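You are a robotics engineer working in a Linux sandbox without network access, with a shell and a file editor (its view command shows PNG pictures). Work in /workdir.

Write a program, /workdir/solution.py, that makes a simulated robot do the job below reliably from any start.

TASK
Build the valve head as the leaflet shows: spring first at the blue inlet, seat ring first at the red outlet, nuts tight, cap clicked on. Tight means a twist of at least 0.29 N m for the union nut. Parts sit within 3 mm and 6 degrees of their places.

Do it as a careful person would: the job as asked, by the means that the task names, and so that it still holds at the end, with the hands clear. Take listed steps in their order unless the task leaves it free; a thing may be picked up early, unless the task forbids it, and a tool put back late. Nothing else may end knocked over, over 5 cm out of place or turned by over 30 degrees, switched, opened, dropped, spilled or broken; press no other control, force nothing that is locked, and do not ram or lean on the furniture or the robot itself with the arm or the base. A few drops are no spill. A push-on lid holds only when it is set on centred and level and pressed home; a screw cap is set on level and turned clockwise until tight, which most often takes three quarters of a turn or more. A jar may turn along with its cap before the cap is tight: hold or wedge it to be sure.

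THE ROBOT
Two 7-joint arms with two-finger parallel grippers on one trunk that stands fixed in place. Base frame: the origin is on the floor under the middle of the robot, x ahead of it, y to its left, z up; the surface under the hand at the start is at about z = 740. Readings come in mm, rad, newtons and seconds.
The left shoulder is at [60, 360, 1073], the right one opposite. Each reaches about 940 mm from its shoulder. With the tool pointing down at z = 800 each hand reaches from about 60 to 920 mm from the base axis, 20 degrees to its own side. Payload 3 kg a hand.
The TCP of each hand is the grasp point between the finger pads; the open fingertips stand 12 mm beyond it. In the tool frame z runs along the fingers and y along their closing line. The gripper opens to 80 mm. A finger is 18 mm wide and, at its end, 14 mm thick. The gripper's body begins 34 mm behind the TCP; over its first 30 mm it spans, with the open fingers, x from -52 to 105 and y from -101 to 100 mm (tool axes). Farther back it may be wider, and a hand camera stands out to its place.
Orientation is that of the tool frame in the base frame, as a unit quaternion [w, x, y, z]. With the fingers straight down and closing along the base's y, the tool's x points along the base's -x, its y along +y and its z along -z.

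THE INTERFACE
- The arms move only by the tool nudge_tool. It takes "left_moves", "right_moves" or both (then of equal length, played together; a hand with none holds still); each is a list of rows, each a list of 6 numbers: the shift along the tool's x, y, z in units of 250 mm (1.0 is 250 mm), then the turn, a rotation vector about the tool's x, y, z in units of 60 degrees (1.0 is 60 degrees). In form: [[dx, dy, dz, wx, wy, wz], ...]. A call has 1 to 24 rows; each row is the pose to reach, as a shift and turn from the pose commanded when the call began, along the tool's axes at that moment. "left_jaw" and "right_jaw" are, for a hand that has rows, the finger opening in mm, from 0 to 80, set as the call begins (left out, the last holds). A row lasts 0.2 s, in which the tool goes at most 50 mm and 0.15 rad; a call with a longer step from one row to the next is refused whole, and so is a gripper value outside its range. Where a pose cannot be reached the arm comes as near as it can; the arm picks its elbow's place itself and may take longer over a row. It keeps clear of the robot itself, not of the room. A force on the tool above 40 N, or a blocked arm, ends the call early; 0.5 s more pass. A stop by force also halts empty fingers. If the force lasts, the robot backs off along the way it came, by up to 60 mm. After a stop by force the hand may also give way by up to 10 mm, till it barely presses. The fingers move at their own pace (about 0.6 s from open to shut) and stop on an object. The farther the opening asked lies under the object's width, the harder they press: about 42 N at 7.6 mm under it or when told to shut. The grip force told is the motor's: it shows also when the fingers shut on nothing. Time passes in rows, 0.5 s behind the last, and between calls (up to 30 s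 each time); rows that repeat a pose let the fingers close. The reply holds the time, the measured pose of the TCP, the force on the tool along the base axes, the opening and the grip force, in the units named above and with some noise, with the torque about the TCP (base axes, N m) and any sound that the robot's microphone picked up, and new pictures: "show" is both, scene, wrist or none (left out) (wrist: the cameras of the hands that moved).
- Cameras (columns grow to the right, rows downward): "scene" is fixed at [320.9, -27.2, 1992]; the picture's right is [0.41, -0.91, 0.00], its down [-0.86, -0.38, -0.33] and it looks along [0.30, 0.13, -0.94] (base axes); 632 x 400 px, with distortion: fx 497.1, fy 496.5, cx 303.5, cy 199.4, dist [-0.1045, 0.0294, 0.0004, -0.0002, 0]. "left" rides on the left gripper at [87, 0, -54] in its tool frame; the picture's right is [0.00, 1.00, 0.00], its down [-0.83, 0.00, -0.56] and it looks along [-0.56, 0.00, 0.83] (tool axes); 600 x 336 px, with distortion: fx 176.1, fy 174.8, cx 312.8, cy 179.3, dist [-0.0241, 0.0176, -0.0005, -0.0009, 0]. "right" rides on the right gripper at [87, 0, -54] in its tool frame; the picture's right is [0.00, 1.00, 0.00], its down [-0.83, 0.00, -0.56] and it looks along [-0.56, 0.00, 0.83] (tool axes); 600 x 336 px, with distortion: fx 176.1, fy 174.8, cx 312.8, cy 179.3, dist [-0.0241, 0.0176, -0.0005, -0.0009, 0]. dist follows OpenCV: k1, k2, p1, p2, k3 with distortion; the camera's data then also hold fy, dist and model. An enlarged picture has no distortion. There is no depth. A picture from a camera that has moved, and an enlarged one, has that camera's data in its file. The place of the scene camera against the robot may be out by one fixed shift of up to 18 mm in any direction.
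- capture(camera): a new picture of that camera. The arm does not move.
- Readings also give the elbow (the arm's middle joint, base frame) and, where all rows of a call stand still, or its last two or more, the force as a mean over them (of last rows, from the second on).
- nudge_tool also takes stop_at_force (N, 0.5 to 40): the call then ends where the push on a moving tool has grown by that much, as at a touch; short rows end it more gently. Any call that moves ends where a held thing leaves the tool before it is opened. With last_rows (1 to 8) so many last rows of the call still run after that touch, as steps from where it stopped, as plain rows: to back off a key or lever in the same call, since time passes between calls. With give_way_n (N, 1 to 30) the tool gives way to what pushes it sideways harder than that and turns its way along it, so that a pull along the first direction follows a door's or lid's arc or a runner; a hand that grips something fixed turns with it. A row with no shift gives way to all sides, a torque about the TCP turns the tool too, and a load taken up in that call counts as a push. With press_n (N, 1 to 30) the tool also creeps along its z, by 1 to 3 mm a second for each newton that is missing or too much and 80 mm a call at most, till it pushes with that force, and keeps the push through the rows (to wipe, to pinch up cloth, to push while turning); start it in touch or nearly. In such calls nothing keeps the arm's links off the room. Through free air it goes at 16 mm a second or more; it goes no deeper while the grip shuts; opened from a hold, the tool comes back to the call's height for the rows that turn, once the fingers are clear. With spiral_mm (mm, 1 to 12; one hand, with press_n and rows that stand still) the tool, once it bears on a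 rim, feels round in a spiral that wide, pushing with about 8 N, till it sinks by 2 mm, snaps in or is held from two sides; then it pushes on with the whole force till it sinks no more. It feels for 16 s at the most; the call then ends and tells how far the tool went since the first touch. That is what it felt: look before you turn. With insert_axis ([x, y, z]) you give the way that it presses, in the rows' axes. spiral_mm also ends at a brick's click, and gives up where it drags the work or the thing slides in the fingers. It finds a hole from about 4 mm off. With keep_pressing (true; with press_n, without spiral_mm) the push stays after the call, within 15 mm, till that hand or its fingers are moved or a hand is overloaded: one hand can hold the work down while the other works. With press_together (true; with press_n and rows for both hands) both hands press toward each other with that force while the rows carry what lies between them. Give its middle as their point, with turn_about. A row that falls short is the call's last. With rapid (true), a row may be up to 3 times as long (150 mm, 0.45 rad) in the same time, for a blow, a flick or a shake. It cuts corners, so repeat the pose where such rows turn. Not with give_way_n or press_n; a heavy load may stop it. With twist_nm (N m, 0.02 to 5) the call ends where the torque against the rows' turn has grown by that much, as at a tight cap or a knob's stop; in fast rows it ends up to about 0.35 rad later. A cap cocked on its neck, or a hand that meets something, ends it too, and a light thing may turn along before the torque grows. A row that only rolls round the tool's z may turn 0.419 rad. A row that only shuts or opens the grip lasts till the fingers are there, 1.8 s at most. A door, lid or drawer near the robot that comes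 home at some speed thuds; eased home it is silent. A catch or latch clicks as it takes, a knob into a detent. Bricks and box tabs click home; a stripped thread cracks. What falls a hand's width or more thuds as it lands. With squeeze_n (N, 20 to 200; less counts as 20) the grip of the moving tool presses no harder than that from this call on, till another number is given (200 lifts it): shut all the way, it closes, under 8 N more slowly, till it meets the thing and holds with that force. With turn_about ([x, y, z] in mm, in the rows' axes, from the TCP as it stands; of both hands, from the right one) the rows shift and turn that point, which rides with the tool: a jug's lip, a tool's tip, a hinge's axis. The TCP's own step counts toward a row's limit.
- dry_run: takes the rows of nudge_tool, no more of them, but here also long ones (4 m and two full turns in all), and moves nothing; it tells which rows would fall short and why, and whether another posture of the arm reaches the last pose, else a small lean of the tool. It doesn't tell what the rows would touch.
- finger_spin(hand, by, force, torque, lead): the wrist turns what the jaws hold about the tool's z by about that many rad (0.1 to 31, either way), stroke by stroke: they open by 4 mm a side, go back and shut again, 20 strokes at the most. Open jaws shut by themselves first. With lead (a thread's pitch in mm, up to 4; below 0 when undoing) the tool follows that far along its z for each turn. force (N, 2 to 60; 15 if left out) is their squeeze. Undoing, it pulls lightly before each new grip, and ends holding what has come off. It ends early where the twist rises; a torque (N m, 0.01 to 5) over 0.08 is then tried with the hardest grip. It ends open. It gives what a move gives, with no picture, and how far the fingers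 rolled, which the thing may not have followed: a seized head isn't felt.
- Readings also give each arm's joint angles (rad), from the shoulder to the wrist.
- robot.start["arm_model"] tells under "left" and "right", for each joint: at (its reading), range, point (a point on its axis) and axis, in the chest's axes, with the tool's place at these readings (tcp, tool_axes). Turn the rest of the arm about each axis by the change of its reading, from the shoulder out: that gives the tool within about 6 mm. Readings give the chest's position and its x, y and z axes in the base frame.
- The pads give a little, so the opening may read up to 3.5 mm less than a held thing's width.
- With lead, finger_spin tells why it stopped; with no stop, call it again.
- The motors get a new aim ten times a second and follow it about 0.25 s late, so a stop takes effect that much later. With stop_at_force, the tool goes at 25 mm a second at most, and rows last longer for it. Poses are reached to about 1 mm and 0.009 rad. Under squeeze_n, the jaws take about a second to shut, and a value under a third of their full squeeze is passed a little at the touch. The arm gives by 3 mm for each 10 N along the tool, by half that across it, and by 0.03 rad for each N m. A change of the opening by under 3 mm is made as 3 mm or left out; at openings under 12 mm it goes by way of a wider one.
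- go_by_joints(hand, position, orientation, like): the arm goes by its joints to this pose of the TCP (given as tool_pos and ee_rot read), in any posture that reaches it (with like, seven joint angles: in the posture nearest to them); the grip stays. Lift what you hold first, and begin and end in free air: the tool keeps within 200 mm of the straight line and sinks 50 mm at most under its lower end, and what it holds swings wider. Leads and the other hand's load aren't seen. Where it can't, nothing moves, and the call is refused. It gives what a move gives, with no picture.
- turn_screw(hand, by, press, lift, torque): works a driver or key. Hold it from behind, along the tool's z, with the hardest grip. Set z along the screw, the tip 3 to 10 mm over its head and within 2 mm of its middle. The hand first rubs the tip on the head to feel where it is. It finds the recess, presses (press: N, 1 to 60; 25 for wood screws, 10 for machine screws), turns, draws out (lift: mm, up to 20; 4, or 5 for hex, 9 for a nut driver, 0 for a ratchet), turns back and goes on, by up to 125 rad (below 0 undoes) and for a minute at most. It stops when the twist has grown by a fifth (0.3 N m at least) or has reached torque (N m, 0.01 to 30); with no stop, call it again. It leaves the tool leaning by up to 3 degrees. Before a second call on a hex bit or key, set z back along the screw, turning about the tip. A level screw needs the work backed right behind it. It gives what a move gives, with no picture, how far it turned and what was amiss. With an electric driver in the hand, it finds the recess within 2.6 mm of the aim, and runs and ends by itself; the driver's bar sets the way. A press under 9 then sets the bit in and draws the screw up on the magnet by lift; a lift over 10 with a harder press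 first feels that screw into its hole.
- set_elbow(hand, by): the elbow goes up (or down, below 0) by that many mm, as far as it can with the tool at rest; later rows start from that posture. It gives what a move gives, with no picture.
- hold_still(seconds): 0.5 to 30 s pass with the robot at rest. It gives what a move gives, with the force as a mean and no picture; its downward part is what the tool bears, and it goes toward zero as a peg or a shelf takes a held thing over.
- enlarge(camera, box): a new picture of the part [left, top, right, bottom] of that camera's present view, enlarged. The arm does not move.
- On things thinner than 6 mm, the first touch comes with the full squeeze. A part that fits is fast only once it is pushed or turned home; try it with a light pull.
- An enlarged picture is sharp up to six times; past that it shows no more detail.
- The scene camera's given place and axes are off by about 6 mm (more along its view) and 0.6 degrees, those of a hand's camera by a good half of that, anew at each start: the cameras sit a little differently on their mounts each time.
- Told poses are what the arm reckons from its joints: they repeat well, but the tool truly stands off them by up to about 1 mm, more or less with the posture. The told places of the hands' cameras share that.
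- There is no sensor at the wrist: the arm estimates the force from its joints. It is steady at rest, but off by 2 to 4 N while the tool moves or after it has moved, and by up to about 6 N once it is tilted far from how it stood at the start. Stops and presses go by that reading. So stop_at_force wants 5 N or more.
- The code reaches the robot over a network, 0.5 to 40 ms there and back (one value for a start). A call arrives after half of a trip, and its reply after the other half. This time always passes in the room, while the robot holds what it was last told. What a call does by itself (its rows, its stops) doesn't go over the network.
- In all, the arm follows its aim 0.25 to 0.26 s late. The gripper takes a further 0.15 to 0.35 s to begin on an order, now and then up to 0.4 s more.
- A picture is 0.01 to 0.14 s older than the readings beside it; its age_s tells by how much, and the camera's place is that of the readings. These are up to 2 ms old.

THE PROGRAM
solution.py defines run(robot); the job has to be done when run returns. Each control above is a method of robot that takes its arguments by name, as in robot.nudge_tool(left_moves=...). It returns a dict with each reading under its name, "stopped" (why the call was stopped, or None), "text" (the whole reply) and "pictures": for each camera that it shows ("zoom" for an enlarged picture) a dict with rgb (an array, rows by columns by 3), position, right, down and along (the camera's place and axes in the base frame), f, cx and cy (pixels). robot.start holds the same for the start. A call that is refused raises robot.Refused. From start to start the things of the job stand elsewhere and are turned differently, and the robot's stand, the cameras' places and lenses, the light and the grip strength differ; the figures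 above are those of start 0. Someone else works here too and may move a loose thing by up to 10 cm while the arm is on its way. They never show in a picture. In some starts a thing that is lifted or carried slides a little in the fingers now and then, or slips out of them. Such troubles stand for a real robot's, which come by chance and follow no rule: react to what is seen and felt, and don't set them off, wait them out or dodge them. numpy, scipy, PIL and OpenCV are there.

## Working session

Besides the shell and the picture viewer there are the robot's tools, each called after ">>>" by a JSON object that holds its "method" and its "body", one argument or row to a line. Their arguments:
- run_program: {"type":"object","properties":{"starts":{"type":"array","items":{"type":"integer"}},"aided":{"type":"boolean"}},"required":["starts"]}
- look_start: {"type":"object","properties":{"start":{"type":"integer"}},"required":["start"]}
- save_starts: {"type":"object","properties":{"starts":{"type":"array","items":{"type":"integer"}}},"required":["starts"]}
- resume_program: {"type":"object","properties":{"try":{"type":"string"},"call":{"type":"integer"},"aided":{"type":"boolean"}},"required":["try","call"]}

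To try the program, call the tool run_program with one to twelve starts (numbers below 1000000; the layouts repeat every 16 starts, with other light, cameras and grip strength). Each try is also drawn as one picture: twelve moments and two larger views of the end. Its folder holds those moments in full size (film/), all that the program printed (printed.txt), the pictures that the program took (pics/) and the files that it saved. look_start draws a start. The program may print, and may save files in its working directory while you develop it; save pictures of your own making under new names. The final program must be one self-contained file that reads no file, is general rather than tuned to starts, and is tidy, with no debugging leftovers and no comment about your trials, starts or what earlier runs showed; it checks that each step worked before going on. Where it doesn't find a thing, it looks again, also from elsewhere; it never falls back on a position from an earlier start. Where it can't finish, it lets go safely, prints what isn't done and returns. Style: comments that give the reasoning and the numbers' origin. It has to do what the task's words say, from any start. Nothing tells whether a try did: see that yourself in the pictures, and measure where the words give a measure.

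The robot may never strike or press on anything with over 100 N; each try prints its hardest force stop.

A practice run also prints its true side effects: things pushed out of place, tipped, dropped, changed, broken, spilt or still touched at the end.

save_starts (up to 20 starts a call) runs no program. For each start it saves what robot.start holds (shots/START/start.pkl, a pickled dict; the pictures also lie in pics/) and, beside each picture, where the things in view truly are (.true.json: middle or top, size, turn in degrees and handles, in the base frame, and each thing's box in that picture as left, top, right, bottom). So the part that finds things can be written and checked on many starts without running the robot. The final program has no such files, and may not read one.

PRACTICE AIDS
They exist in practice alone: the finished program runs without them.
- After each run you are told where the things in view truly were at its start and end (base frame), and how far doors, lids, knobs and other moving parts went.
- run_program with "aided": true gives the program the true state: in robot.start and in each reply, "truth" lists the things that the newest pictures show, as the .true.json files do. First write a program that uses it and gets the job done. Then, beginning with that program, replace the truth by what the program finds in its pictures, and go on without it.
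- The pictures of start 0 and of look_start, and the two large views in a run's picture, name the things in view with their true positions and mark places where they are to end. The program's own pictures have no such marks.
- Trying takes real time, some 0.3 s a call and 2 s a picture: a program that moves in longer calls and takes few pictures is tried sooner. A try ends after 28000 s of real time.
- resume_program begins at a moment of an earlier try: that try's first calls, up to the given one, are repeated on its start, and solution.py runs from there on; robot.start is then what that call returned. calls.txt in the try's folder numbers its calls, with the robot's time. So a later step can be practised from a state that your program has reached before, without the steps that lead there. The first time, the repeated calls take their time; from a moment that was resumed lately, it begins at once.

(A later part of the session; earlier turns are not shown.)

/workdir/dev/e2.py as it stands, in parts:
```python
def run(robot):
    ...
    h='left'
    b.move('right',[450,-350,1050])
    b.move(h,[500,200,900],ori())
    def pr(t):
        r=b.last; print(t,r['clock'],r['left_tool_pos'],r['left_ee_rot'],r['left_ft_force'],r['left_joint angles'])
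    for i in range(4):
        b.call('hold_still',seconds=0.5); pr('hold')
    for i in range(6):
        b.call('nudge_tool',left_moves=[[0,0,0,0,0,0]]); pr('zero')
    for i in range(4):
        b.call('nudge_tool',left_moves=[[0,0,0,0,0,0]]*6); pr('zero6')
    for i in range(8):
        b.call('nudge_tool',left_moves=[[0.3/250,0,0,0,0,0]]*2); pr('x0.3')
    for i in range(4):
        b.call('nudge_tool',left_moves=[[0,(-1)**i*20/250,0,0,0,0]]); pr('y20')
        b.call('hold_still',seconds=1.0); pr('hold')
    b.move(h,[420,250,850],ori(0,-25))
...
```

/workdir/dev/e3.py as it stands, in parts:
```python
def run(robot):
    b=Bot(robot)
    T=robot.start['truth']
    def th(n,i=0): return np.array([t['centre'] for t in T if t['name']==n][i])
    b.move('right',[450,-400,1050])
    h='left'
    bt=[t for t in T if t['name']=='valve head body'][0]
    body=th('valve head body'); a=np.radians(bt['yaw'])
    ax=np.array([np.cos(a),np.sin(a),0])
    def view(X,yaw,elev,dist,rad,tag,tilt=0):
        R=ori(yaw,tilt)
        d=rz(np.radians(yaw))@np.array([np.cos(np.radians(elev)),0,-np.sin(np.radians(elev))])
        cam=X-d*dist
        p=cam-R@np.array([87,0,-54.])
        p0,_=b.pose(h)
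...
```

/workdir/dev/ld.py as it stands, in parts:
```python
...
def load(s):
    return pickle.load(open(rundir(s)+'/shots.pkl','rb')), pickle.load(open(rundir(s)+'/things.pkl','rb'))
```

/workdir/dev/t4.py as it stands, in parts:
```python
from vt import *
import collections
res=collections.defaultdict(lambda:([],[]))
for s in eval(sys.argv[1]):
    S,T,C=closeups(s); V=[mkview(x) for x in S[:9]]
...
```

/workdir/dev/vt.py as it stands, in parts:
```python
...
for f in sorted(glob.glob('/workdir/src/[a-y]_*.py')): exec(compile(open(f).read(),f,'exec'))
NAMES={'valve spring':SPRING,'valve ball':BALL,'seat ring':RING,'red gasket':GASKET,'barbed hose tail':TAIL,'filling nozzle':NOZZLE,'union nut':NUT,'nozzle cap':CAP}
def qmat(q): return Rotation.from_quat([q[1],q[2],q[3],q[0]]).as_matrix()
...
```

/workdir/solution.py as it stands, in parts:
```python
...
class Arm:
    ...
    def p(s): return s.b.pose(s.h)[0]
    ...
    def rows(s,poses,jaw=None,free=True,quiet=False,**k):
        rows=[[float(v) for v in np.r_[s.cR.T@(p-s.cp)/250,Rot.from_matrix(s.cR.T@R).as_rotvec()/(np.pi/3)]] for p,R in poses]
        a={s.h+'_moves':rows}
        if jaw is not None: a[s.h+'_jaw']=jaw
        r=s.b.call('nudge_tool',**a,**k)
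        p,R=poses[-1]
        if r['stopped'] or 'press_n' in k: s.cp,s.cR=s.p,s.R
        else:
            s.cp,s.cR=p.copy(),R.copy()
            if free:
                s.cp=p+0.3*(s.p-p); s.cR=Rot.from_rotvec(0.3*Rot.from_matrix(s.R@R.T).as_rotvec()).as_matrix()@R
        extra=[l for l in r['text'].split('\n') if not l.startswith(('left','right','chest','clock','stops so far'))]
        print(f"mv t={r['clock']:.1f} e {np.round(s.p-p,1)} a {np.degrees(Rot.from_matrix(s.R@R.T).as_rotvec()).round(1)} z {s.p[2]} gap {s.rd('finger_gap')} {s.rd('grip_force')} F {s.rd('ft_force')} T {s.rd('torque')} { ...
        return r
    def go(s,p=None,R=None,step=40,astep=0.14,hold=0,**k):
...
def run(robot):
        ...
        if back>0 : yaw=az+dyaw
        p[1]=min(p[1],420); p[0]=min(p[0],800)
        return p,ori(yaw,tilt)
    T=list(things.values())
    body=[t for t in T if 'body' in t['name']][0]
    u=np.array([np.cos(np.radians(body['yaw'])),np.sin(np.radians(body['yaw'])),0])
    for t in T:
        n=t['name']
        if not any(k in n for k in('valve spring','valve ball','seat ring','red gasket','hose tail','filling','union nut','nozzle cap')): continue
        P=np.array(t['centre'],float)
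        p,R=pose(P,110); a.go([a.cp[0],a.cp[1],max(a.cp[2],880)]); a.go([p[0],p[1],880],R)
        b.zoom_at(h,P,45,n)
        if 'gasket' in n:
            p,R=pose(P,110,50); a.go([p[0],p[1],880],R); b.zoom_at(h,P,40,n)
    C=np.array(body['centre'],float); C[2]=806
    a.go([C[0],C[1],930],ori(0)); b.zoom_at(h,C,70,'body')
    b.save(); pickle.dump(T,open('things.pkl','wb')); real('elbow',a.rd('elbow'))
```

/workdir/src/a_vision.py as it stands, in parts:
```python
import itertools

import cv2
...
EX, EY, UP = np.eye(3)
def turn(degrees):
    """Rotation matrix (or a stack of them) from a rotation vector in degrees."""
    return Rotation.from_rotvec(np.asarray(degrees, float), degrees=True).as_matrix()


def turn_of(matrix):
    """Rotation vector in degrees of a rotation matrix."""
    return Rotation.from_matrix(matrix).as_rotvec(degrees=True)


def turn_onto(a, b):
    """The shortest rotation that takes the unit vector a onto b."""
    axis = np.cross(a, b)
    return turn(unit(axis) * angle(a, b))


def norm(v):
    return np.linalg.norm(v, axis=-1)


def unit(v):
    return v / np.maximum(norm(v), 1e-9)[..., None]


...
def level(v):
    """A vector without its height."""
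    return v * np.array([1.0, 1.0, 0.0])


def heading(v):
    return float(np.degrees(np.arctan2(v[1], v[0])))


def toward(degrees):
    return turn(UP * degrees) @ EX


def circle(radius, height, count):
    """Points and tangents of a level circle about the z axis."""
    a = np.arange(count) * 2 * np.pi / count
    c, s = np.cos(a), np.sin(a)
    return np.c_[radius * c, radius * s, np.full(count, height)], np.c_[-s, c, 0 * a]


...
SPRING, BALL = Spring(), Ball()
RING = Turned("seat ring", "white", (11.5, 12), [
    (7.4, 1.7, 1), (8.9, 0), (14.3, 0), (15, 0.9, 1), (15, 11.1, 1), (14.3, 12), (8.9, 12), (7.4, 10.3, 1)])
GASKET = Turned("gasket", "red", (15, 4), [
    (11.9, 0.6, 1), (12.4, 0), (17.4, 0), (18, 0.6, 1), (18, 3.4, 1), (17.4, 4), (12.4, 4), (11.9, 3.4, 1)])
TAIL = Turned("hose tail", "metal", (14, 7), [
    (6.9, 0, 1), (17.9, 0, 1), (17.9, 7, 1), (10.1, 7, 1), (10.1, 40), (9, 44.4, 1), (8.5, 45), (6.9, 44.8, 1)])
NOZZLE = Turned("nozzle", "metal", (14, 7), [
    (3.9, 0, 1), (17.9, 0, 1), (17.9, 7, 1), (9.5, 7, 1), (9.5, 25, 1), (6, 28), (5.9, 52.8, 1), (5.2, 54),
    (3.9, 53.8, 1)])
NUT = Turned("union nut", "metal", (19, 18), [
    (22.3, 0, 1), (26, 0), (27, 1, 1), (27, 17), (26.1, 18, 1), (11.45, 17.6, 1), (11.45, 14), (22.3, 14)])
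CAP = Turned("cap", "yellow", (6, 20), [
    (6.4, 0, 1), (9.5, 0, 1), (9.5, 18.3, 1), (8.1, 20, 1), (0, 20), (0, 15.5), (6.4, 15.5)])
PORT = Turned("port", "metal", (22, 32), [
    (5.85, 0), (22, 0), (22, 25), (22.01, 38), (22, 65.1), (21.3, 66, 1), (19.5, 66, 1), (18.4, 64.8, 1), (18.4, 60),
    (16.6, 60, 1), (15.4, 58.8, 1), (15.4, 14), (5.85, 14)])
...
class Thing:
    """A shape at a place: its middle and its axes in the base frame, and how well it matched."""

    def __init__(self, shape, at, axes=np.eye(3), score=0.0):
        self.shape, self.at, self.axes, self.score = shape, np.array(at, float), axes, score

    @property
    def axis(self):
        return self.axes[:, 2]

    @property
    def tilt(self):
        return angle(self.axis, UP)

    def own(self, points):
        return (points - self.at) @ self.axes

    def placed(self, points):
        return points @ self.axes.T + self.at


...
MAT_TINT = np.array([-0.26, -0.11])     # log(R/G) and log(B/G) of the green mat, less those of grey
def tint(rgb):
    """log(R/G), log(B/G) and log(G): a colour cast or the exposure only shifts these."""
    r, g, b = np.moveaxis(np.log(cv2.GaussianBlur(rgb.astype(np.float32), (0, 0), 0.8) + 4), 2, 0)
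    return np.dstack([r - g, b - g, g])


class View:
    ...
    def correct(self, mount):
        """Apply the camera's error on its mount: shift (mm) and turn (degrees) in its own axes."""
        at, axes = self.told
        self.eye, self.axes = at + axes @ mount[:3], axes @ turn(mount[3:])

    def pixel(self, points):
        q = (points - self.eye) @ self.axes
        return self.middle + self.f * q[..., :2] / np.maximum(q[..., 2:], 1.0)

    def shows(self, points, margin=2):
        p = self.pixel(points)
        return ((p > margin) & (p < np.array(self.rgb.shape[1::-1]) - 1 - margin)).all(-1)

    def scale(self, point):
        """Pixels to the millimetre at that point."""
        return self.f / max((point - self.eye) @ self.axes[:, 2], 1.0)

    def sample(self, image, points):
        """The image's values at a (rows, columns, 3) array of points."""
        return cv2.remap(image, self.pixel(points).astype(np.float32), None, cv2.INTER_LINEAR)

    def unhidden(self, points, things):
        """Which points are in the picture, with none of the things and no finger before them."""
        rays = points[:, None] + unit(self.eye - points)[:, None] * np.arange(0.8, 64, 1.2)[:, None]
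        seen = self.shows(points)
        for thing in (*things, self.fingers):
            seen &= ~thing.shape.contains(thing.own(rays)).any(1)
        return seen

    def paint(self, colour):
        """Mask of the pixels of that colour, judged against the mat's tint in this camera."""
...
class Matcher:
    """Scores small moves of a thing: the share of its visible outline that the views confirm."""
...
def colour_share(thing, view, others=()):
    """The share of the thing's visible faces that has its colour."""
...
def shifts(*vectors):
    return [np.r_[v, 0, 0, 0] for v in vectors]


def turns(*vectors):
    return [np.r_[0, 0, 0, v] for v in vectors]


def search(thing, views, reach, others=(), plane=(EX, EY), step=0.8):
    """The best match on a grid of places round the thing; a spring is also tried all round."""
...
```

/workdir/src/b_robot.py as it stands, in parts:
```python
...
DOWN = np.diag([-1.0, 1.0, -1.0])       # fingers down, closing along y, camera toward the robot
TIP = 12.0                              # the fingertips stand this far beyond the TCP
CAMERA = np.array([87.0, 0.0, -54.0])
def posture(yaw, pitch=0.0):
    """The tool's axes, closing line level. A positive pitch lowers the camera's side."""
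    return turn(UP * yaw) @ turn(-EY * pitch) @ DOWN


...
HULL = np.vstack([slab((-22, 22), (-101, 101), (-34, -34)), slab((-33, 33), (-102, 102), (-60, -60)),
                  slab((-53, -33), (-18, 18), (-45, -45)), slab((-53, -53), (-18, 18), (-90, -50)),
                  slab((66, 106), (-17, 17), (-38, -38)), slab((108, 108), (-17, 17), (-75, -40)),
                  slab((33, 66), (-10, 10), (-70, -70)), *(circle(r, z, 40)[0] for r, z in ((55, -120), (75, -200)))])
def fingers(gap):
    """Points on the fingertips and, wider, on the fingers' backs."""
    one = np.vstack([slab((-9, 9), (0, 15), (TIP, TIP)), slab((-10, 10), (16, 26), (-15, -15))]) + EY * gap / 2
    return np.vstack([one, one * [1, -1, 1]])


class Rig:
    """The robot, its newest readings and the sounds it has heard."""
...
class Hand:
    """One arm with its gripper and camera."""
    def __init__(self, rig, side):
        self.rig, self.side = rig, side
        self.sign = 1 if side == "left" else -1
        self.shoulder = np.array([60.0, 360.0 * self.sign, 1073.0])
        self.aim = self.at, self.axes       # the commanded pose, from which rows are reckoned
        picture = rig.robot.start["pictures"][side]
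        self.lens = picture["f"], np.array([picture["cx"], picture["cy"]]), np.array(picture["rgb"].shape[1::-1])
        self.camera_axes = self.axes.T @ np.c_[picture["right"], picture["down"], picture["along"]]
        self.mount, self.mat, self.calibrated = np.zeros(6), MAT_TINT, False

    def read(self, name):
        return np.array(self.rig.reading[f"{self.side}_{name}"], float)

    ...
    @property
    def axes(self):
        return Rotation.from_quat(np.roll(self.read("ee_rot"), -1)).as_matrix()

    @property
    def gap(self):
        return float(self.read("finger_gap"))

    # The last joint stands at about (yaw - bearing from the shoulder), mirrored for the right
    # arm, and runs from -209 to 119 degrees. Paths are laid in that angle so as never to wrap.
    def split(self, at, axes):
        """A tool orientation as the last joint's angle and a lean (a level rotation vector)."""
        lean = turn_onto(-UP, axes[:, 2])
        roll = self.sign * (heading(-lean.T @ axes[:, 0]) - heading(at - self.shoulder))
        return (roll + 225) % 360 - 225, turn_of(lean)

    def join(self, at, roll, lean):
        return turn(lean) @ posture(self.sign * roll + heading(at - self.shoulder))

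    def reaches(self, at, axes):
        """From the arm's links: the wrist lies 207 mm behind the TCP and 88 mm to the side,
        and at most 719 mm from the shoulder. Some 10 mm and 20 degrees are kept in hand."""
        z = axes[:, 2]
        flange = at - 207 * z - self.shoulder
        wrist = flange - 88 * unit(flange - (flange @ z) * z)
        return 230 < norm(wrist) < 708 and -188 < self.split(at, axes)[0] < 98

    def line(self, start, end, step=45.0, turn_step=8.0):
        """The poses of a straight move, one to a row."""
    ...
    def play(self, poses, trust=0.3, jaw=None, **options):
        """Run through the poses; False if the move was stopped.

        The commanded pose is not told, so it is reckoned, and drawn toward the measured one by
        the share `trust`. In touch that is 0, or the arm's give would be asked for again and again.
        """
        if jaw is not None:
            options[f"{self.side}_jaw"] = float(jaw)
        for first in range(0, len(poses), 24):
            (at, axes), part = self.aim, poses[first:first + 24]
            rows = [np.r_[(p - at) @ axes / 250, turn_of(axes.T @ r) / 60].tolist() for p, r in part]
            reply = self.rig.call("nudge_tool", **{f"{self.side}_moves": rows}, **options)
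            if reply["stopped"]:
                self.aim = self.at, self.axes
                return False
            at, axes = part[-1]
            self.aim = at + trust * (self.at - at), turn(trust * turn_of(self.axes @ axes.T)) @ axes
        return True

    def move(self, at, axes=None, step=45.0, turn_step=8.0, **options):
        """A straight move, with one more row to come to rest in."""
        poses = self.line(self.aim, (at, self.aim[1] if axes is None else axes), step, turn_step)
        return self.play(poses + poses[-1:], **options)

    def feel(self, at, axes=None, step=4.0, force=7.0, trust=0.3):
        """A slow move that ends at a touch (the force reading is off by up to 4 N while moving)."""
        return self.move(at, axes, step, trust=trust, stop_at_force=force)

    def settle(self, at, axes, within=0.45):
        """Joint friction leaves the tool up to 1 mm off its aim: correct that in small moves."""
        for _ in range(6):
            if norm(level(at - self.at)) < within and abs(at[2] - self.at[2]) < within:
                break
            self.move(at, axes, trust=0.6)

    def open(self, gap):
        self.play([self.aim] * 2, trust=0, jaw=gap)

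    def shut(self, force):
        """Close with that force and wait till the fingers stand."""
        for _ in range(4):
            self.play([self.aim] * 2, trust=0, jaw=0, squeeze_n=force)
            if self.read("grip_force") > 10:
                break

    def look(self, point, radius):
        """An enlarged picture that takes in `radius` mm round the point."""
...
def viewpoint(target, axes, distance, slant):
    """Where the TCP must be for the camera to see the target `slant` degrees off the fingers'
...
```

```bash
cd /workdir; cat > src/c_bench.py <<'E'


# ---------------------------------------------------------------- the bench

def morph(mask, operation, size):
    return cv2.morphologyEx(mask.astype(np.uint8), operation, np.ones(size)) > 0


class Bench:
    """What is known of the bench, on a grid of 2 mm: its height, its free mat, the things on it."""
    CORNER, CELL, SIZE = np.array([200.0, -700.0]), 2.0, (500, 700)

    def __init__(self):
        self.top = 740.0        # as told, till a fingertip has measured it
        self.loose = []
        self.stacks = {}        # by colour: the port, then what has been fitted to it
        self.surveys = {}       # by hand: its newest pictures of the whole bench
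        self.places = np.dstack(np.meshgrid(*map(np.arange, self.SIZE), indexing="ij")) * self.CELL + self.CORNER
        self.tall, self.clutter = np.zeros(self.SIZE), np.zeros(self.SIZE, bool)

    @property
    def fitted(self):
        return [thing for stack in self.stacks.values() for thing in stack]

    def neighbours(self, thing):
        """The other things that may hide a part of this one."""
        return [other for other in self.loose + self.fitted if other is not thing and norm(other.at - thing.at) < 130]

    def cell(self, points):
        index = np.round((points[..., :2] - self.CORNER) / self.CELL).astype(int)
        return tuple(np.moveaxis(index.clip(0, np.array(self.SIZE) - 1), -1, 0))

    def distance(self, point):
        return np.hypot(self.places[..., 0] - point[0], self.places[..., 1] - point[1])

    def from_above(self, view, colour, height):
        """The view's mask of that colour, laid on the cells at that height over the bench."""
        return view.sample(view.paint(colour), np.dstack([self.places, np.full(self.SIZE, self.top + height)]))

    def chart(self):
        """Mark what is not mat. Areas broader than the body (90 mm) are leaflets, walls or unseen."""
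        mat = sum(self.from_above(view, "mat", 0) for views in self.surveys.values() for view in views) > 0.6
        mat = morph(mat, cv2.MORPH_OPEN, (3, 3))
        flat = morph(mat, cv2.MORPH_CLOSE, (1, 11))     # closes over the strips of tape
        broad = morph(~flat, cv2.MORPH_OPEN, (45, 45))
        # Before the bench's front edge there is only air. A leaflet leans back from its foot by
        # about 25 degrees, so a broad thing is taken to rise by 2.4 mm for each mm behind its front.
        behind_edge = (np.cumsum(flat, 0) > 20) | (flat.sum(0) <= 20)
        self.tall = np.minimum(np.cumsum(broad & behind_edge, 0) * self.CELL * 2.4, 330) * broad
        self.clutter = ~mat
        self.clutter[broad & ~behind_edge] = False
        self.edge = ~behind_edge

    def find(self, shape, views, lift=0.0, colour=None):
        """Things of that shape with their foot `lift` over the bench, the best match first.

        Places where the colour lies in a ring of the right size, and not round about it, are
        tried against the outline in the two nearest views, each alone: that needs no calibration.
        """
        radius, height = shape.face
        rings = [abs(np.hypot(*np.indices((41, 41)) - 20) * self.CELL - r) < 2.5 for r in (radius, shape.radius + 8)]
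        kernel = rings[0] / rings[0].sum() - rings[1] / rings[1].sum()
        share = np.max([cv2.filter2D(self.from_above(view, colour or shape.colour, lift + height), -1, kernel)
                        for view in views], axis=0) * (self.tall == 0) * (self.body(4) <= self.top + lift)
        found = []
        for _ in range(12):
            if share.max() < 0.06:
                break
            guess = Thing(shape, [*self.places.reshape(-1, 2)[share.argmax()], self.top + lift + shape.height / 2])
            share[self.distance(guess.at) < shape.radius + 6] = 0
            brim = guess.placed(circle(shape.radius, height - shape.height / 2, 12)[0])
            clear = [view for view in views if view.unhidden(brim, self.fitted).mean() > 0.7]
            matches = []
            for view in sorted(clear, key=lambda view: norm(view.eye - guess.at))[:2]:
                matches.append(search(guess, [view], 8, self.fitted, step=1.0))
                matches[-1].score *= min(1, 2 * colour_share(matches[-1], view, self.fitted))
            if matches:
                best = max(matches, key=lambda thing: thing.score)
                found.append(Thing(shape, best.at, best.axes, np.mean([best.score] + [m.score for m in matches])))
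        return sorted(found, key=lambda thing: -thing.score)

    def find_body(self, views):
        """The two ports, by their coloured bands; they stand 92 mm apart. False if not seen."""
        stacks, self.stacks = self.stacks, {}
        pairs = [pair for pair in itertools.product(*(self.find(PORT, views, 0, c)[:3] for c in ("blue", "red")))
                 if abs(norm(pair[0].at - pair[1].at) - 92) < 8]
        self.stacks = stacks
        if not pairs:
            return False
        for colour, port in zip(("blue", "red"), max(pairs, key=lambda pair: pair[0].score + pair[1].score)):
            self.shift(self.stacks.setdefault(colour, [port]), port.at - self.stacks[colour][0].at)
        return True

    @staticmethod
    def shift(stack, by):
        for thing in stack:
            thing.at = thing.at + by

    def take_stock(self, views, wanted):
        """List the loose parts anew; `wanted` holds the shape of each part still to be fitted."""
        # The gaskets lie on a rack, 6 to 14 mm up. Where shapes compete for a place, the larger
        # has an advantage: the hole of a nut may pass for a ball, but not the other way round.
        found = [thing for shape in set(wanted) for lift in ((11, 0) if shape is GASKET else (0,))
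                 for thing in self.find(shape, views, lift) if thing.score > 0.4]
        found.sort(key=lambda thing: -thing.score - 0.01 * max(thing.shape.radius, 18))
        found += [thing for thing in self.loose if not any(view.shows(thing.at, 30) for view in views)]
        self.loose = []
        for thing in found:
            if (sum(other.shape is thing.shape for other in self.loose) < wanted.count(thing.shape)
                    and all(norm(level(thing.at - other.at)) > 0.8 * (thing.shape.radius + other.shape.radius)
                            for other in self.loose)):
                self.loose.append(thing)
        self.clutter &= self.body(22) == self.top
        for thing in self.loose:
            self.clutter &= self.distance(thing.at) > thing.shape.radius + 10

    def body(self, margin=0):
        """Height map of the body: a block 148 by 54 by 26 mm with a stub of 14 mm at one side."""
        heights = np.full(self.SIZE, self.top)
        if self.stacks:
            blue, red = (stack[0].at[:2] for stack in self.stacks.values())
            x, y = unit(red - blue)
            u, v = np.moveaxis(abs((self.places - (blue + red) / 2) @ [[x, -y], [y, x]]) - margin, 2, 0)
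            heights[(u < 74) & (v < 27) | (u < 13) & (v < 41)] += 26
        return heights

    def heights(self, margin, clutter=70, without=None):
        """Height map with everything widened by the margin. What isn't known is as tall as the
        tallest things on the bench, the ports and the valves next door."""
        heights = np.maximum(self.body(), self.top + np.maximum(self.tall, clutter * self.clutter))
        for thing in self.loose + self.fitted:
            if thing is not without:
                under = self.distance(thing.at) < thing.shape.radius + 1
                heights[under] = np.maximum(heights[under], thing.at[2] + thing.shape.height / 2)
        size = 2 * round(margin / self.CELL) + 1
        return cv2.dilate(heights.astype(np.float32), cv2.getStructuringElement(cv2.MORPH_ELLIPSE, (size, size)))

    def overlap(self, heights, at, axes, points):
        """How far a tool with these points would have to rise to be clear."""
        points = points @ axes.T + at
        return float((heights[self.cell(points)] - points[:, 2]).max())
E
cat > src/d_job.py <<'E'


# ---------------------------------------------------------------- the job

# The leaflet's steps, each with the height of the fitted part's middle over the bench (the port's
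# floor and the parts' heights added up). The outlet's nut goes on before the inlet's.
STEPS = [(SPRING, "blue", 24.5), (RING, "red", 20), (BALL, "blue", 41), (BALL, "red", 33),
         (RING, "blue", 53), (SPRING, "red", 49), (GASKET, "blue", 62), (GASKET, "red", 62),
         (TAIL, "blue", 86.5), (NOZZLE, "red", 91), (NUT, "red", 67), (NUT, "blue", 67), (CAP, "red", 113)]

# tips: the fingertips' height over the part's foot; width: what the gripper reads on it; sink: how
# far the foot goes into the port (the cap: over the nozzle) before it is let go. The fingers
# can't follow into a port, so small parts are held high up and sunk till the tips reach the rim.
Hold = collections.namedtuple("Hold", "tips width sink")
HOLDS = {SPRING: Hold(11, 28.5, 10), RING: Hold(8, 28.5, 8), BALL: Hold(7, 20.5, 7), GASKET: Hold(0.7, 8.6, 0.7),
         TAIL: Hold(22, 19.8, 2), NOZZLE: Hold(14, 18.2, 2), NUT: Hold(11, 53, 2), CAP: Hold(6, 18.2, 12)}

Grip = collections.namedtuple("Grip", "hand at axes gap pitch wall")


class Mishap(Exception):
    """Something went amiss that another attempt may mend."""


class Job:
    def __init__(self, robot):
        self.rig, self.bench = Rig(robot), Bench()
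        self.hands = Hand(self.rig, "left"), Hand(self.rig, "right")
        self.hand = None        # the one at work; the other is parked
        self.main = self.hands[0]
        self.steps = list(STEPS)
        self.bad_grips = []

    # ------------------------------------------------------------ getting about

    def use(self, hand):
        """Park the other arm beside the trunk, and bring this one over the bench."""
        if hand is not self.hand:
            self.park(self.hands[hand is self.hands[0]])
            self.hand = hand
            hand.move(self.lookout(hand), DOWN)
            if hand.mat is None:
                view = hand.look(level(hand.at) + UP * self.bench.top, 150)
                hand.mat = np.median(tint(view.rgb)[..., :2], axis=(0, 1))

    def lookout(self, hand):
        """A place over the near half of the bench, higher than anything that stands there."""
        return np.array([520.0, 160.0 * hand.sign, self.bench.top + 280])

    def park(self, hand):
        if hand is self.hand:
            self.travel(self.lookout(hand), DOWN)
        hand.move(np.array([380.0, 380.0 * hand.sign, self.bench.top + 320]), DOWN)

    def travel(self, at, axes, jaw=None):
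        """Go there with 10 mm to spare all round, ending higher if need be.

        A load is carried as low as the bench allows, so that it hasn't far to fall should it
        slip. Where the hand would swing into a leaflet or a wall, it draws back before it turns.
        """
        hand, heights = self.hand, self.bench.heights(12)
        outline, start, end = hand.outline(jaw), hand.aim, (at, axes)
        back = [(p + 130 * unit(level(self.lookout(hand) - p)), r) for p, r in (start, end)]
        best = None
        for route in ([start, end], [start, back[0], end], [start, back[1], end], [start, *back, end]):
            poses = [start] + [pose for leg in zip(route, route[1:]) for pose in hand.line(*leg, 20, 7)]
            floor = np.array([p[2] + 10 + self.bench.overlap(heights, p, r, outline) for p, r in poses])
            cost = max(floor.max(), start[0][2], at[2], self.bench.top + 165) + 10 * len(route)
            if best is None or cost < best[0]:
                best = cost, poses, floor
        _, poses, floor = best
        last = max(at[2], floor[-1])
        floor = ndimage.maximum_filter1d(floor, 3)
        if not hand.load:
            floor = np.maximum(floor, [p[2] for p, _ in poses])
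        floor[[0, -1]] = np.maximum(floor[[0, -1]], [start[0][2], last])
        floor = np.minimum(np.maximum.accumulate(floor), np.maximum.accumulate(floor[::-1])[::-1]) if not hand.load \
            else ndimage.grey_closing(floor, 7, mode="nearest")
        way = [(level(p) + UP * z, r) for (p, r), z in zip(poses, floor)]
        # The arm lags by a quarter of a second; repeated poses keep it from cutting the corners.
        way = [start, way[0], *way, way[-1], *[(level(at) + UP * last, axes)] * 2]
        if not hand.play([pose for leg in zip(way, way[1:]) for pose in hand.line(*leg, 30, 8)], jaw=jaw):
            self.check_grip()
            raise Mishap("the arm was stopped on its way")
        self.check_grip()

    def view(self, target, axes, distance, slant, radius):
        self.travel(viewpoint(target, axes, distance, slant), axes)
        return self.hand.look(target, radius)

    # ------------------------------------------------------------ getting to know the bench

    def survey(self):
        """Overlapping pictures of all that this arm can reach, the last row leaning to see farther."""
        views = []
        for row, (x, pitch) in enumerate(((440, 0), (570, 0), (700, 0), (810, 22))):
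            for y in (360, 160, -30)[::(-1) ** row]:
                target = np.array([x, y * self.hand.sign, self.bench.top])
                views.append(self.view(target, posture(0, pitch), 346, 15, 150))
        self.bench.surveys[self.hand] = views
        self.bench.chart()
        return views

    def begin(self):
        """Find the body, calibrate the camera on it, touch it for its height, and list the parts."""
        bench = self.bench
        for hand in self.hands * 2:
            self.use(hand)
            views = self.survey()
            if bench.find_body(views):
                break
        else:
            raise Mishap("the valve body is nowhere to be seen")
        port, sights = self.sight_port()
        self.calibrate(port, sights, 4.0)
        self.touch(port)
        self.calibrate(port, sights, 0.15)
        for view in views:
            view.correct(hand.mount)
        bench.chart()
        bench.find_body(views)
        bench.take_stock(views, [step[0] for step in self.steps])
        self.main = next((hand for hand in self.hands if all(
            hand.reaches(stack[0].at + 45 * UP, posture(0)) for stack in bench.stacks.values())), hand)

    def landmark(self, stack):
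        """What shows best where a port is: its rim, or the nut that covers that."""
        return next((thing for thing in stack if thing.shape is NUT), stack[0])

    def sight_port(self):
        """Pictures of the nearer port from all sides, from near and far, and with the tool leaning."""
        hand = self.hand
        mark = min(map(self.landmark, self.bench.stacks.values()), key=lambda thing: norm(thing.at - hand.shoulder))
        sights = []
        for yaw, pitch, distance, slant in ((0, 0, 230, 20), (0, 0, 130, 8), (70, 0, 140, 35), (0, 20, 150, 25),
                                            (0, -20, 150, 42), (-70, 0, 140, 35), (0, 0, 140, 35)):
            axes = posture(heading(mark.at - hand.shoulder) + yaw, pitch)
            if hand.reaches(viewpoint(mark.top, axes, distance, slant), axes):
                sights.append(self.view(mark.top, axes, distance, slant, 42))
        return mark, sights

    def calibrate(self, mark, sights, height_doubt):
        """Find the camera's error on its mount that makes all the sights agree on the mark's top."""
        hand = self.hand
        for _ in range(2):
            seen = []
            for view in sights:
                view.correct(hand.mount)
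                others, ray = self.bench.neighbours(mark), unit(mark.top - view.eye)
                match = refine(search(mark, [view], 14, others), [view], shifts(4 * ray), others)
                if match.score > 0.45:
                    seen.append((view, (match.top - view.eye) @ view.axes))
            if len(seen) < 4:
                raise Mishap("the port doesn't show well enough to calibrate the camera")

            def errors(x):
                # Doubts: the mount as told; a sight 0.25 mm across the ray and 1 mm along it.
                errors = [x[:3] / 3.5, x[3:6] / 0.35, [(x[8] - mark.top[2]) / height_doubt]]
                for view, own in seen:
                    view.correct(x[:6])
                    error = (x[6:] - view.eye) @ view.axes - own
                    errors.append((error - 0.75 * (error @ unit(own)) * unit(own)) / 0.25)
                return np.concatenate(errors)

            x = least_squares(errors, np.r_[hand.mount, mark.top], loss="soft_l1", f_scale=2).x
            hand.mount, hand.calibrated = x[:6], True
            stack = next(stack for stack in self.bench.stacks.values() if mark in stack)
            self.bench.shift(stack, (x[6:] - mark.top) * [1, 1, height_doubt > 1])

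    def touch(self, port):
        """Set both fingertips on the port's rim: a picture tells heights less well than that."""
        hand, axes = self.hand, self.hand.aim[1]
        self.travel(port.top + UP * (TIP + 10), axes, jaw=27)
        if hand.feel(port.top + UP * (TIP - 8), step=1.5, force=6):
            raise Mishap("the fingertips found no rim on the port")
        self.bench.top = hand.at[2] - TIP - PORT.height
        for stack in self.bench.stacks.values():
            stack[0].at[2] = self.bench.top + PORT.height / 2

    def employ(self, hand):
        """Take up work with that hand, calibrating its camera the first time."""
        self.use(hand)
        if not hand.calibrated:
            self.calibrate(*self.sight_port(), 0.15)

    def locate(self, shape):
        """The nearest part of that shape; if none is listed, look again, then with the other arm."""
        for hand in (None, *self.hands):
            if hand:
                self.employ(hand)
                self.bench.take_stock(self.survey(), [step[0] for step in self.steps])
            listed = [thing for thing in self.bench.loose if thing.shape is shape]
            if listed:
                return min(listed, key=lambda thing: norm(thing.at - self.hand.at))
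        raise Mishap(f"no {shape.name} is to be seen")

    # ------------------------------------------------------------ picking up

    def grip_at(self, hand, thing, yaw, pitch, wall):
        """A grip across the part, or, with `wall` 1 or -1, on that side of a gasket's wall."""
        shape, axes = thing.shape, posture(yaw, pitch)
        tip = thing.at + UP * (HOLDS[shape].tips - shape.height / 2)
        if shape is GASKET:
            # Only the lower corner of a leaning fingertip gets down beside so thin a part.
            tip += 9 * abs(axes[2, 0]) * UP + np.sign(pitch) * max(0, 0.4 * (abs(pitch) - 8)) * toward(yaw)
            # The inner finger (14 mm) just fits the hole when it is centred there.
            aside = 14.5 * wall * axes[:, 1]
            tip += aside - UP * (aside @ thing.axis) / thing.axis[2]
        gap = 15 if wall else 2 * shape.radius + 14 if shape is GASKET else HOLDS[shape].width + 22
        return Grip(hand, tip - TIP * axes[:, 2], axes, gap, pitch, wall)

    def plan(self, thing):
        """The best grip: within reach, with room round the hand, and if it can be, ready to insert."""
        bench = self.bench
        solid = [bench.heights(margin, 0, thing) for margin in (2, 6, 10, 16)]
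        unknown = bench.heights(6, 70, thing)
        # A gasket is taken by its wall so that it stays round. If that has failed, it is first
        # taken across and laid on the mat.
        failed = sum(bool(grip.wall) - (not grip.wall) for grip in self.bad_grips) > 0
        walls = (1, -1) if thing.shape is GASKET and not (failed and thing.at[2] > bench.top + 4) else (0,)
        options = []
        for hand, pitch, yaw, wall in itertools.product(
                self.hands, (0, 10, -10, 15, -15, 20, -20, 25, -25, 32, -32), range(-180, 180, 10), walls):
            grip = self.grip_at(hand, thing, yaw, pitch, wall)
            if hand.reaches(grip.at, grip.axes) and hand.reaches(grip.at + 70 * UP, grip.axes):
                cost = 8 * (pitch != 0 or hand is not self.main) + 0.2 * abs(pitch) + 6 * (hand is not self.main)
                cost += 0.012 * norm(turn_of(grip.axes @ hand.axes.T)) + 0.006 * abs(hand.split(grip.at, grip.axes)[0])
                cost += 6 * sum(norm(turn_of(grip.axes @ bad.axes.T)) < 25 for bad in self.bad_grips)
                # A leaning gasket is taken where it is highest, or across its level line.
                rise = thing.tilt * unit(level(thing.axis)) @ grip.axes[:, 1] if thing.shape is GASKET else 0
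                options.append((cost + (0.8 * (thing.tilt + wall * rise) if wall else 0.8 * abs(rise)), grip))
        best = np.inf, None
        for cost, grip in sorted(options, key=lambda option: option[0]):
            if cost >= best[0]:
                break
            outline = np.vstack([HULL, fingers(grip.gap)])
            met = [bench.overlap(heights, grip.at, grip.axes, outline + [0, 0, -1]) > 0 for heights in (*solid, unknown)]
            eye = grip.at + 55 * UP + grip.axes @ CAMERA
            hidden = bench.overlap(solid[1], thing.at, np.eye(3), np.linspace(0, eye - thing.at, 30)) > 0
            cost += np.dot(met, (np.inf if met[0] else 0, 12, 4, 2, 3)) + 5 * hidden
            best = min(best, (cost, grip), key=lambda option: option[0])
        if best[1] is None:
            raise Mishap(f"there is no room to take the {thing.shape.name}")
        return best[1]

    def examine(self, thing):
        """Look at a loose part from close by and put its place right."""
        hand, shape, others = self.hand, thing.shape, self.bench.neighbours(thing)
        views = [hand.look(thing.at, shape.radius + 22)]
        if shape is GASKET:
            # It may lean on the rack, at a height that only a second look from the side can tell.
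            leans = [0 * UP] + [18 * toward(a) for a in range(0, 360, 60)]
            match = max((search(Thing(shape, thing.at, turn(lean)), views, 12, others) for lean in leans),
                        key=lambda thing: thing.score)
            freedoms = shifts(4 * unit(match.at - views[0].eye)) + turns(6 * EX, 6 * EY)
            match = refine(match, views, freedoms, others)
            if match.score > 0.45:
                at, axes = hand.aim
                self.travel(at - 30 * unit(level(at - hand.shoulder)),
                            turn(UP * hand.sign * (50 if hand.split(at, axes)[0] < -40 else -50)) @ axes)
                views.append(hand.look(match.at, shape.radius + 22))
                match = refine(match, views, freedoms, others)
        else:
            match = refine(search(thing, views, 14, others), views, (), others)
        if match.score < 0.45 or colour_share(match, views[0], others) < 0.4:
            self.bench.loose = [other for other in self.bench.loose if other.shape is not shape]
            raise Mishap(f"the {shape.name} is no longer where it was")
        thing.at, thing.axes = match.at, match.axes

    def pick(self, shape):
        thing = self.locate(shape)
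        grip = self.plan(thing)
        for _ in range(3):
            self.employ(grip.hand)
            self.travel(grip.at + 55 * UP, grip.axes, jaw=grip.gap)
            self.examine(thing)
            before, grip = grip, self.plan(thing)
            if grip.hand is before.hand:
                break
        hand = self.hand
        if shape is GASKET or norm(turn_of(grip.axes @ before.axes.T)) > 1 or norm(grip.at - before.at) > 8:
            # Look once more from this very posture, in which the arm's small errors cancel.
            self.travel(grip.at + 40 * UP, grip.axes, jaw=grip.gap)
            match = refine(search(thing, [view := hand.look(thing.at, shape.radius + 15)], 4), [view])
            grip = grip._replace(at=grip.at + match.at - thing.at)
            thing.at = match.at
        self.bad_grips.append(grip)
        hand.move(level(grip.at) + UP * hand.aim[0][2], grip.axes)
        if hand.feel(grip.at + 7 * UP, step=5):
            hand.settle(grip.at + 7 * UP, grip.axes, 0.4 if grip.wall else 1.0)
            hand.feel(grip.at, step=2, force=6)
        if hand.at[2] - grip.at[2] > (1.9 if shape is GASKET else 3):
            raise Mishap(f"the fingers met something above the {shape.name}")
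        self.close_on(thing, grip)
        self.bad_grips.pop()

    def close_on(self, thing, grip):
        """Shut the fingers, and note how the part sits in them while its height is still known."""
        hand, shape = self.hand, thing.shape
        self.bench.loose.remove(thing)
        squashed = shape is GASKET and not grip.wall
        if squashed:
            hand.open(26)
        else:
            hand.shut(20)
            if abs(hand.gap - HOLDS[shape].width) > 2.2:
                hand.open(grip.gap)
                self.bench.loose.append(thing)
                raise Mishap(f"the fingers did not close on the {shape.name} as they should")
        across = hand.axes[:, 1]
        thing.at = thing.at + across * ((hand.at - thing.at) @ across - 13.4 * grip.wall)
        if not squashed:
            view = hand.look(thing.at, shape.radius + 12)
            freedoms = turns(5 * EX, 5 * EY) if shape is GASKET else ()
            thing = refine(search(thing, [view], 3, self.bench.neighbours(thing)), [view], freedoms,
                           self.bench.neighbours(thing))
        hand.load = Thing(shape, (thing.at - hand.at) @ hand.axes, hand.axes.T @ thing.axes)
        hand.load.width = hand.gap
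        hand.load.ready = hand is self.main and not squashed and grip.pitch == 0
        hand.load.squashed = squashed

    def check_grip(self):
        hand = self.hand
        if hand.load and hand.gap < hand.load.width - 2.5:
            shape, hand.load = hand.load.shape, None
            self.bench.loose = [other for other in self.bench.loose if other.shape is not shape]
            raise Mishap(f"the {shape.name} slipped out of the fingers")

    def check_load(self):
        """See whether the part still sits in the fingers as it did; True if so."""
        hand, held = self.hand, self.hand.held
        view = hand.look(held.at, held.shape.radius + 14)
        y = hand.axes[:, 1]
        plane = unit(np.cross(y, held.at - view.eye)), y
        freedoms = [] if held.shape is BALL else turns(5 * y) + turns(4 * hand.axes[:, 0]) * (held.shape is GASKET)
        match = refine(search(held, [view], 7, plane=plane), [view], freedoms, plane=plane)
        hand.load.at, hand.load.axes = (match.at - hand.at) @ hand.axes, hand.axes.T @ match.axes
        return norm(match.at - held.at) < 1.0 and match.tilt < (8 if held.shape is GASKET else 3.5)

    def set_down(self):
        """Stand the load upright on free mat, where the main hand can take it from straight above."""
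        hand, bench, shape = self.hand, self.bench, self.hand.load.shape
        self.travel(hand.aim[0] + 15 * UP, hand.aim[1])
        if not hand.load.squashed:
            self.check_load()
        upright = turn_onto(hand.held.axis, UP) @ hand.axes
        room = ndimage.distance_transform_edt((bench.heights(0) <= bench.top + 1) & ~bench.edge) * bench.CELL
        ports = np.mean([stack[0].at for stack in bench.stacks.values()], axis=0)
        # Nearer is better, but not at the cost of room for the fingers and, by the ports, the hand.
        costs = (bench.distance(hand.at) + 6 * np.maximum(55 - room, 0) + 6 * np.maximum(140 - bench.distance(ports), 0)
                 + 1e4 * ((bench.distance(self.main.shoulder) > 740) | (room < 30)))
        heights = bench.heights(8, 0)
        for _ in range(60):
            spot = np.r_[bench.places.reshape(-1, 2)[costs.argmin()], bench.top + shape.height / 2]
            costs[bench.distance(spot) < 20] = np.inf
            for yaw in sorted(range(-170, 181, 10), key=abs):
                axes = turn(UP * yaw) @ upright
                at = spot - axes @ hand.load.at
                if hand.reaches(at, axes) and bench.overlap(heights, at, axes, np.vstack([HULL, fingers(60)])) < 3:
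                    self.travel(at + 12 * UP, axes)
                    hand.feel(at - 0.5 * UP, step=3, force=6)
                    self.release()
                    bench.loose.append(Thing(shape, spot))
                    return
        raise Mishap("there is no free place on the mat")

    def release(self):
        hand = self.hand
        gap = 48 if hand.load.squashed else 14 if hand.load.shape is GASKET else hand.gap + 9
        hand.load = None
        hand.open(gap)
        hand.move(hand.aim[0] + 14 * UP, step=5)

    # ------------------------------------------------------------ fitting

    def window(self, colour):
        """The yaws, clockwise, at which the gripper's bar stays 30 degrees clear of the other port:
        if they are within reach, those with the camera on the side away from it."""
        port, other = (self.bench.stacks[c][0].at for c in sorted(self.bench.stacks, key=lambda c: c != colour))
        return max(([yaw for yaw in heading(other - port) + flip + np.arange(60, -61, -10)
                     if self.main.reaches(port + 50 * UP, posture(yaw))] for flip in (0, 180)),
                   key=lambda yaws: min(len(yaws), 11))

    def align(self, colour):
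        """Put the port's place right from a picture, and return the point where the next part enters."""
        stack = self.bench.stacks[colour]
        mark = self.landmark(stack)
        view = self.hand.look(mark.top, 45)
        others = self.bench.neighbours(mark) + [self.hand.held] * bool(self.hand.load)
        match = refine(search(mark, [view], 14, others), [view], (), others)
        if match.score < 0.45:
            self.bench.find_body(self.survey())
            raise Mishap(f"the {colour} port is no longer where it was")
        self.bench.shift(stack, match.at - mark.at)
        if not (self.hand.load and self.hand.load.shape is CAP):
            return stack[0].top
        nozzle = next(thing for thing in stack if thing.shape is NOZZLE)
        return refine(nozzle, [view], turns(EX, EY), [mark, self.hand.held]).top

    def insert(self, colour):
        """Sink the load into the port; it is let go only if it went in. A nut is held on to."""
        hand, stack = self.hand, self.bench.stacks[colour]
        shape, yaws = hand.load.shape, self.window(colour)
        axes = posture(yaws[0] if shape is NUT else yaws[len(yaws) // 2])
        highest = max(thing.top[2] for thing in stack)

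        def tcp(foot):
            return foot - axes @ hand.load.foot

        self.travel(tcp(level(stack[0].at) + UP * max(stack[0].top[2] + 42, highest + 22)), axes)
        if not self.check_load():
            hand.load.ready = False
            raise Mishap(f"the {shape.name} has slid in the fingers")
        mouth = self.align(colour)
        above = tcp(level(mouth) + UP * (highest + 3))
        goal = tcp(mouth - UP * HOLDS[shape].sink)
        goal[2] = max(goal[2], stack[0].top[2] + TIP + 0.3)
        hand.move(level(above) + UP * hand.aim[0][2], axes)
        if hand.feel(above, step=5):
            hand.settle(above, axes)
            if not self.check_load():
                hand.load.ready = False
                raise Mishap(f"the {shape.name} has slid in the fingers")
            if shape is NUT and hand.feel(tcp(mouth + 3 * UP), step=3):
                hand.settle(tcp(mouth + 3 * UP), axes)
            # A chamfer may stop the first push while it draws the part to the middle.
            for force in (6, 6):
                if hand.at[2] - goal[2] < 0.8 or hand.feel(level(hand.aim[0]) + UP * goal[2], step=2, force=force, trust=0):
                    break
        self.check_grip()
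        if hand.at[2] - goal[2] > max(1.5, 0.3 * HOLDS[shape].sink):
            raise Mishap(f"the {shape.name} did not go into the {colour} port")
        self.release()

    def screw(self, colour):
        """Run the nut down in strokes, then tighten it in small steps with the twist read at rest.

        The thread (2 mm pitch) runs freely for three turns, and the twist then grows by about
        0.045 N m a degree. The reading is off by up to 0.2 N m, so when it shows the nut tight,
        6 degrees more make sure of that. Bearing down keeps the body from turning along.
        """
        hand, yaws, turned, slowly = self.hand, self.window(colour), 0.0, False
        # Any lower, and the gripper's bar would stand on the nozzle.
        at = self.bench.stacks[colour][0].top + UP * 19.6
        while turned < 5.5 * 360:
            yaw = yaws[0]
            hand.move(at, posture(yaw), jaw=64)
            hand.settle(at, posture(yaw), 0.6)
            hand.shut(60)
            if abs(hand.gap - HOLDS[NUT].width) > 2.5:
                raise Mishap(f"the fingers did not close on the {colour} nut")
            middle, tight = hand.aim[0], False
            while yaw > yaws[-1] + 1 and not tight:
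                slowly |= turned + yaw - yaws[-1] > 2.75 * 360
                step = 8 if slowly else yaw - yaws[-1]
                yaw, turned = yaw - step, turned + step
                if slowly:
                    hand.move(middle - 4 * UP, posture(yaw), turn_step=3, trust=0)
                    if hand.read("torque")[2] > 0.35:
                        hand.move(middle - 4 * UP, posture(yaw - 6), turn_step=2, trust=0)
                        yaw, tight = yaw - 6, hand.read("torque")[2] > 0.35
                elif not hand.move(middle - UP * step / 180, posture(yaw), trust=0, twist_nm=0.5):
                    slowly = True
                    break
            hand.move(hand.at, hand.axes, trust=0)      # ease off before the fingers open
            hand.open(64)
            if tight:
                return
        raise Mishap(f"the {colour} nut does not get tight")

    def click(self, cap):
        """Press the cap home with the shut fingertips; it takes about 11 N, and the arm gives 0.4 mm a newton."""
        hand, axes = self.hand, self.hand.aim[1]
        self.travel(cap.top + UP * (TIP + 12), axes, jaw=0)
        hand.shut(20)
        hand.feel(cap.top + UP * (TIP - 3), step=2, force=6)
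        at = hand.at
        for depth in (7, 10, 13):
            if "snap" not in self.rig.heard:
                hand.move(at - UP * depth, step=1.5, trust=0)
        hand.move(at + UP * 15, step=4, trust=0)
        if "snap" not in self.rig.heard:
            raise Mishap("the cap did not click")

    def inspect(self, shape, colour, height):
        """The part as a picture shows it at its place, or None if it isn't there."""
        stack = self.bench.stacks[colour]
        due = Thing(shape, level(stack[0].at) + UP * (self.bench.top + height))
        yaws = self.window(colour)
        inside = due.top[2] < stack[0].top[2]
        poses = [(posture(yaws[len(yaws) // 2] + turned), 125, 4 if inside else 30) for turned in (0, 45, -45, 90, -90, 180)]
        target = stack[0].top if inside else due.at
        pose = next((p for p in poses if self.hand.reaches(viewpoint(target, *p), p[0])), poses[0])
        view = self.view(target, *pose, 38)
        others = [thing for thing in stack if not (shape is NUT and thing.shape is PORT)]
        freedoms = shifts(2 * unit(due.at - view.eye)) + turns(3 * EX, 3 * EY) * (shape is not BALL)
        match = refine(search(due, [view], 4, others), [view], freedoms, others)
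        match.colour = colour_share(match, view, others)
        return match

    def fit(self, shape, colour, height):
        """One step of the leaflet, with fresh attempts for as long as they may help."""
        self.bad_grips, self.rig.heard = [], ""
        stack = self.bench.stacks[colour]
        due = Thing(shape, level(stack[0].at) + UP * (self.bench.top + height))
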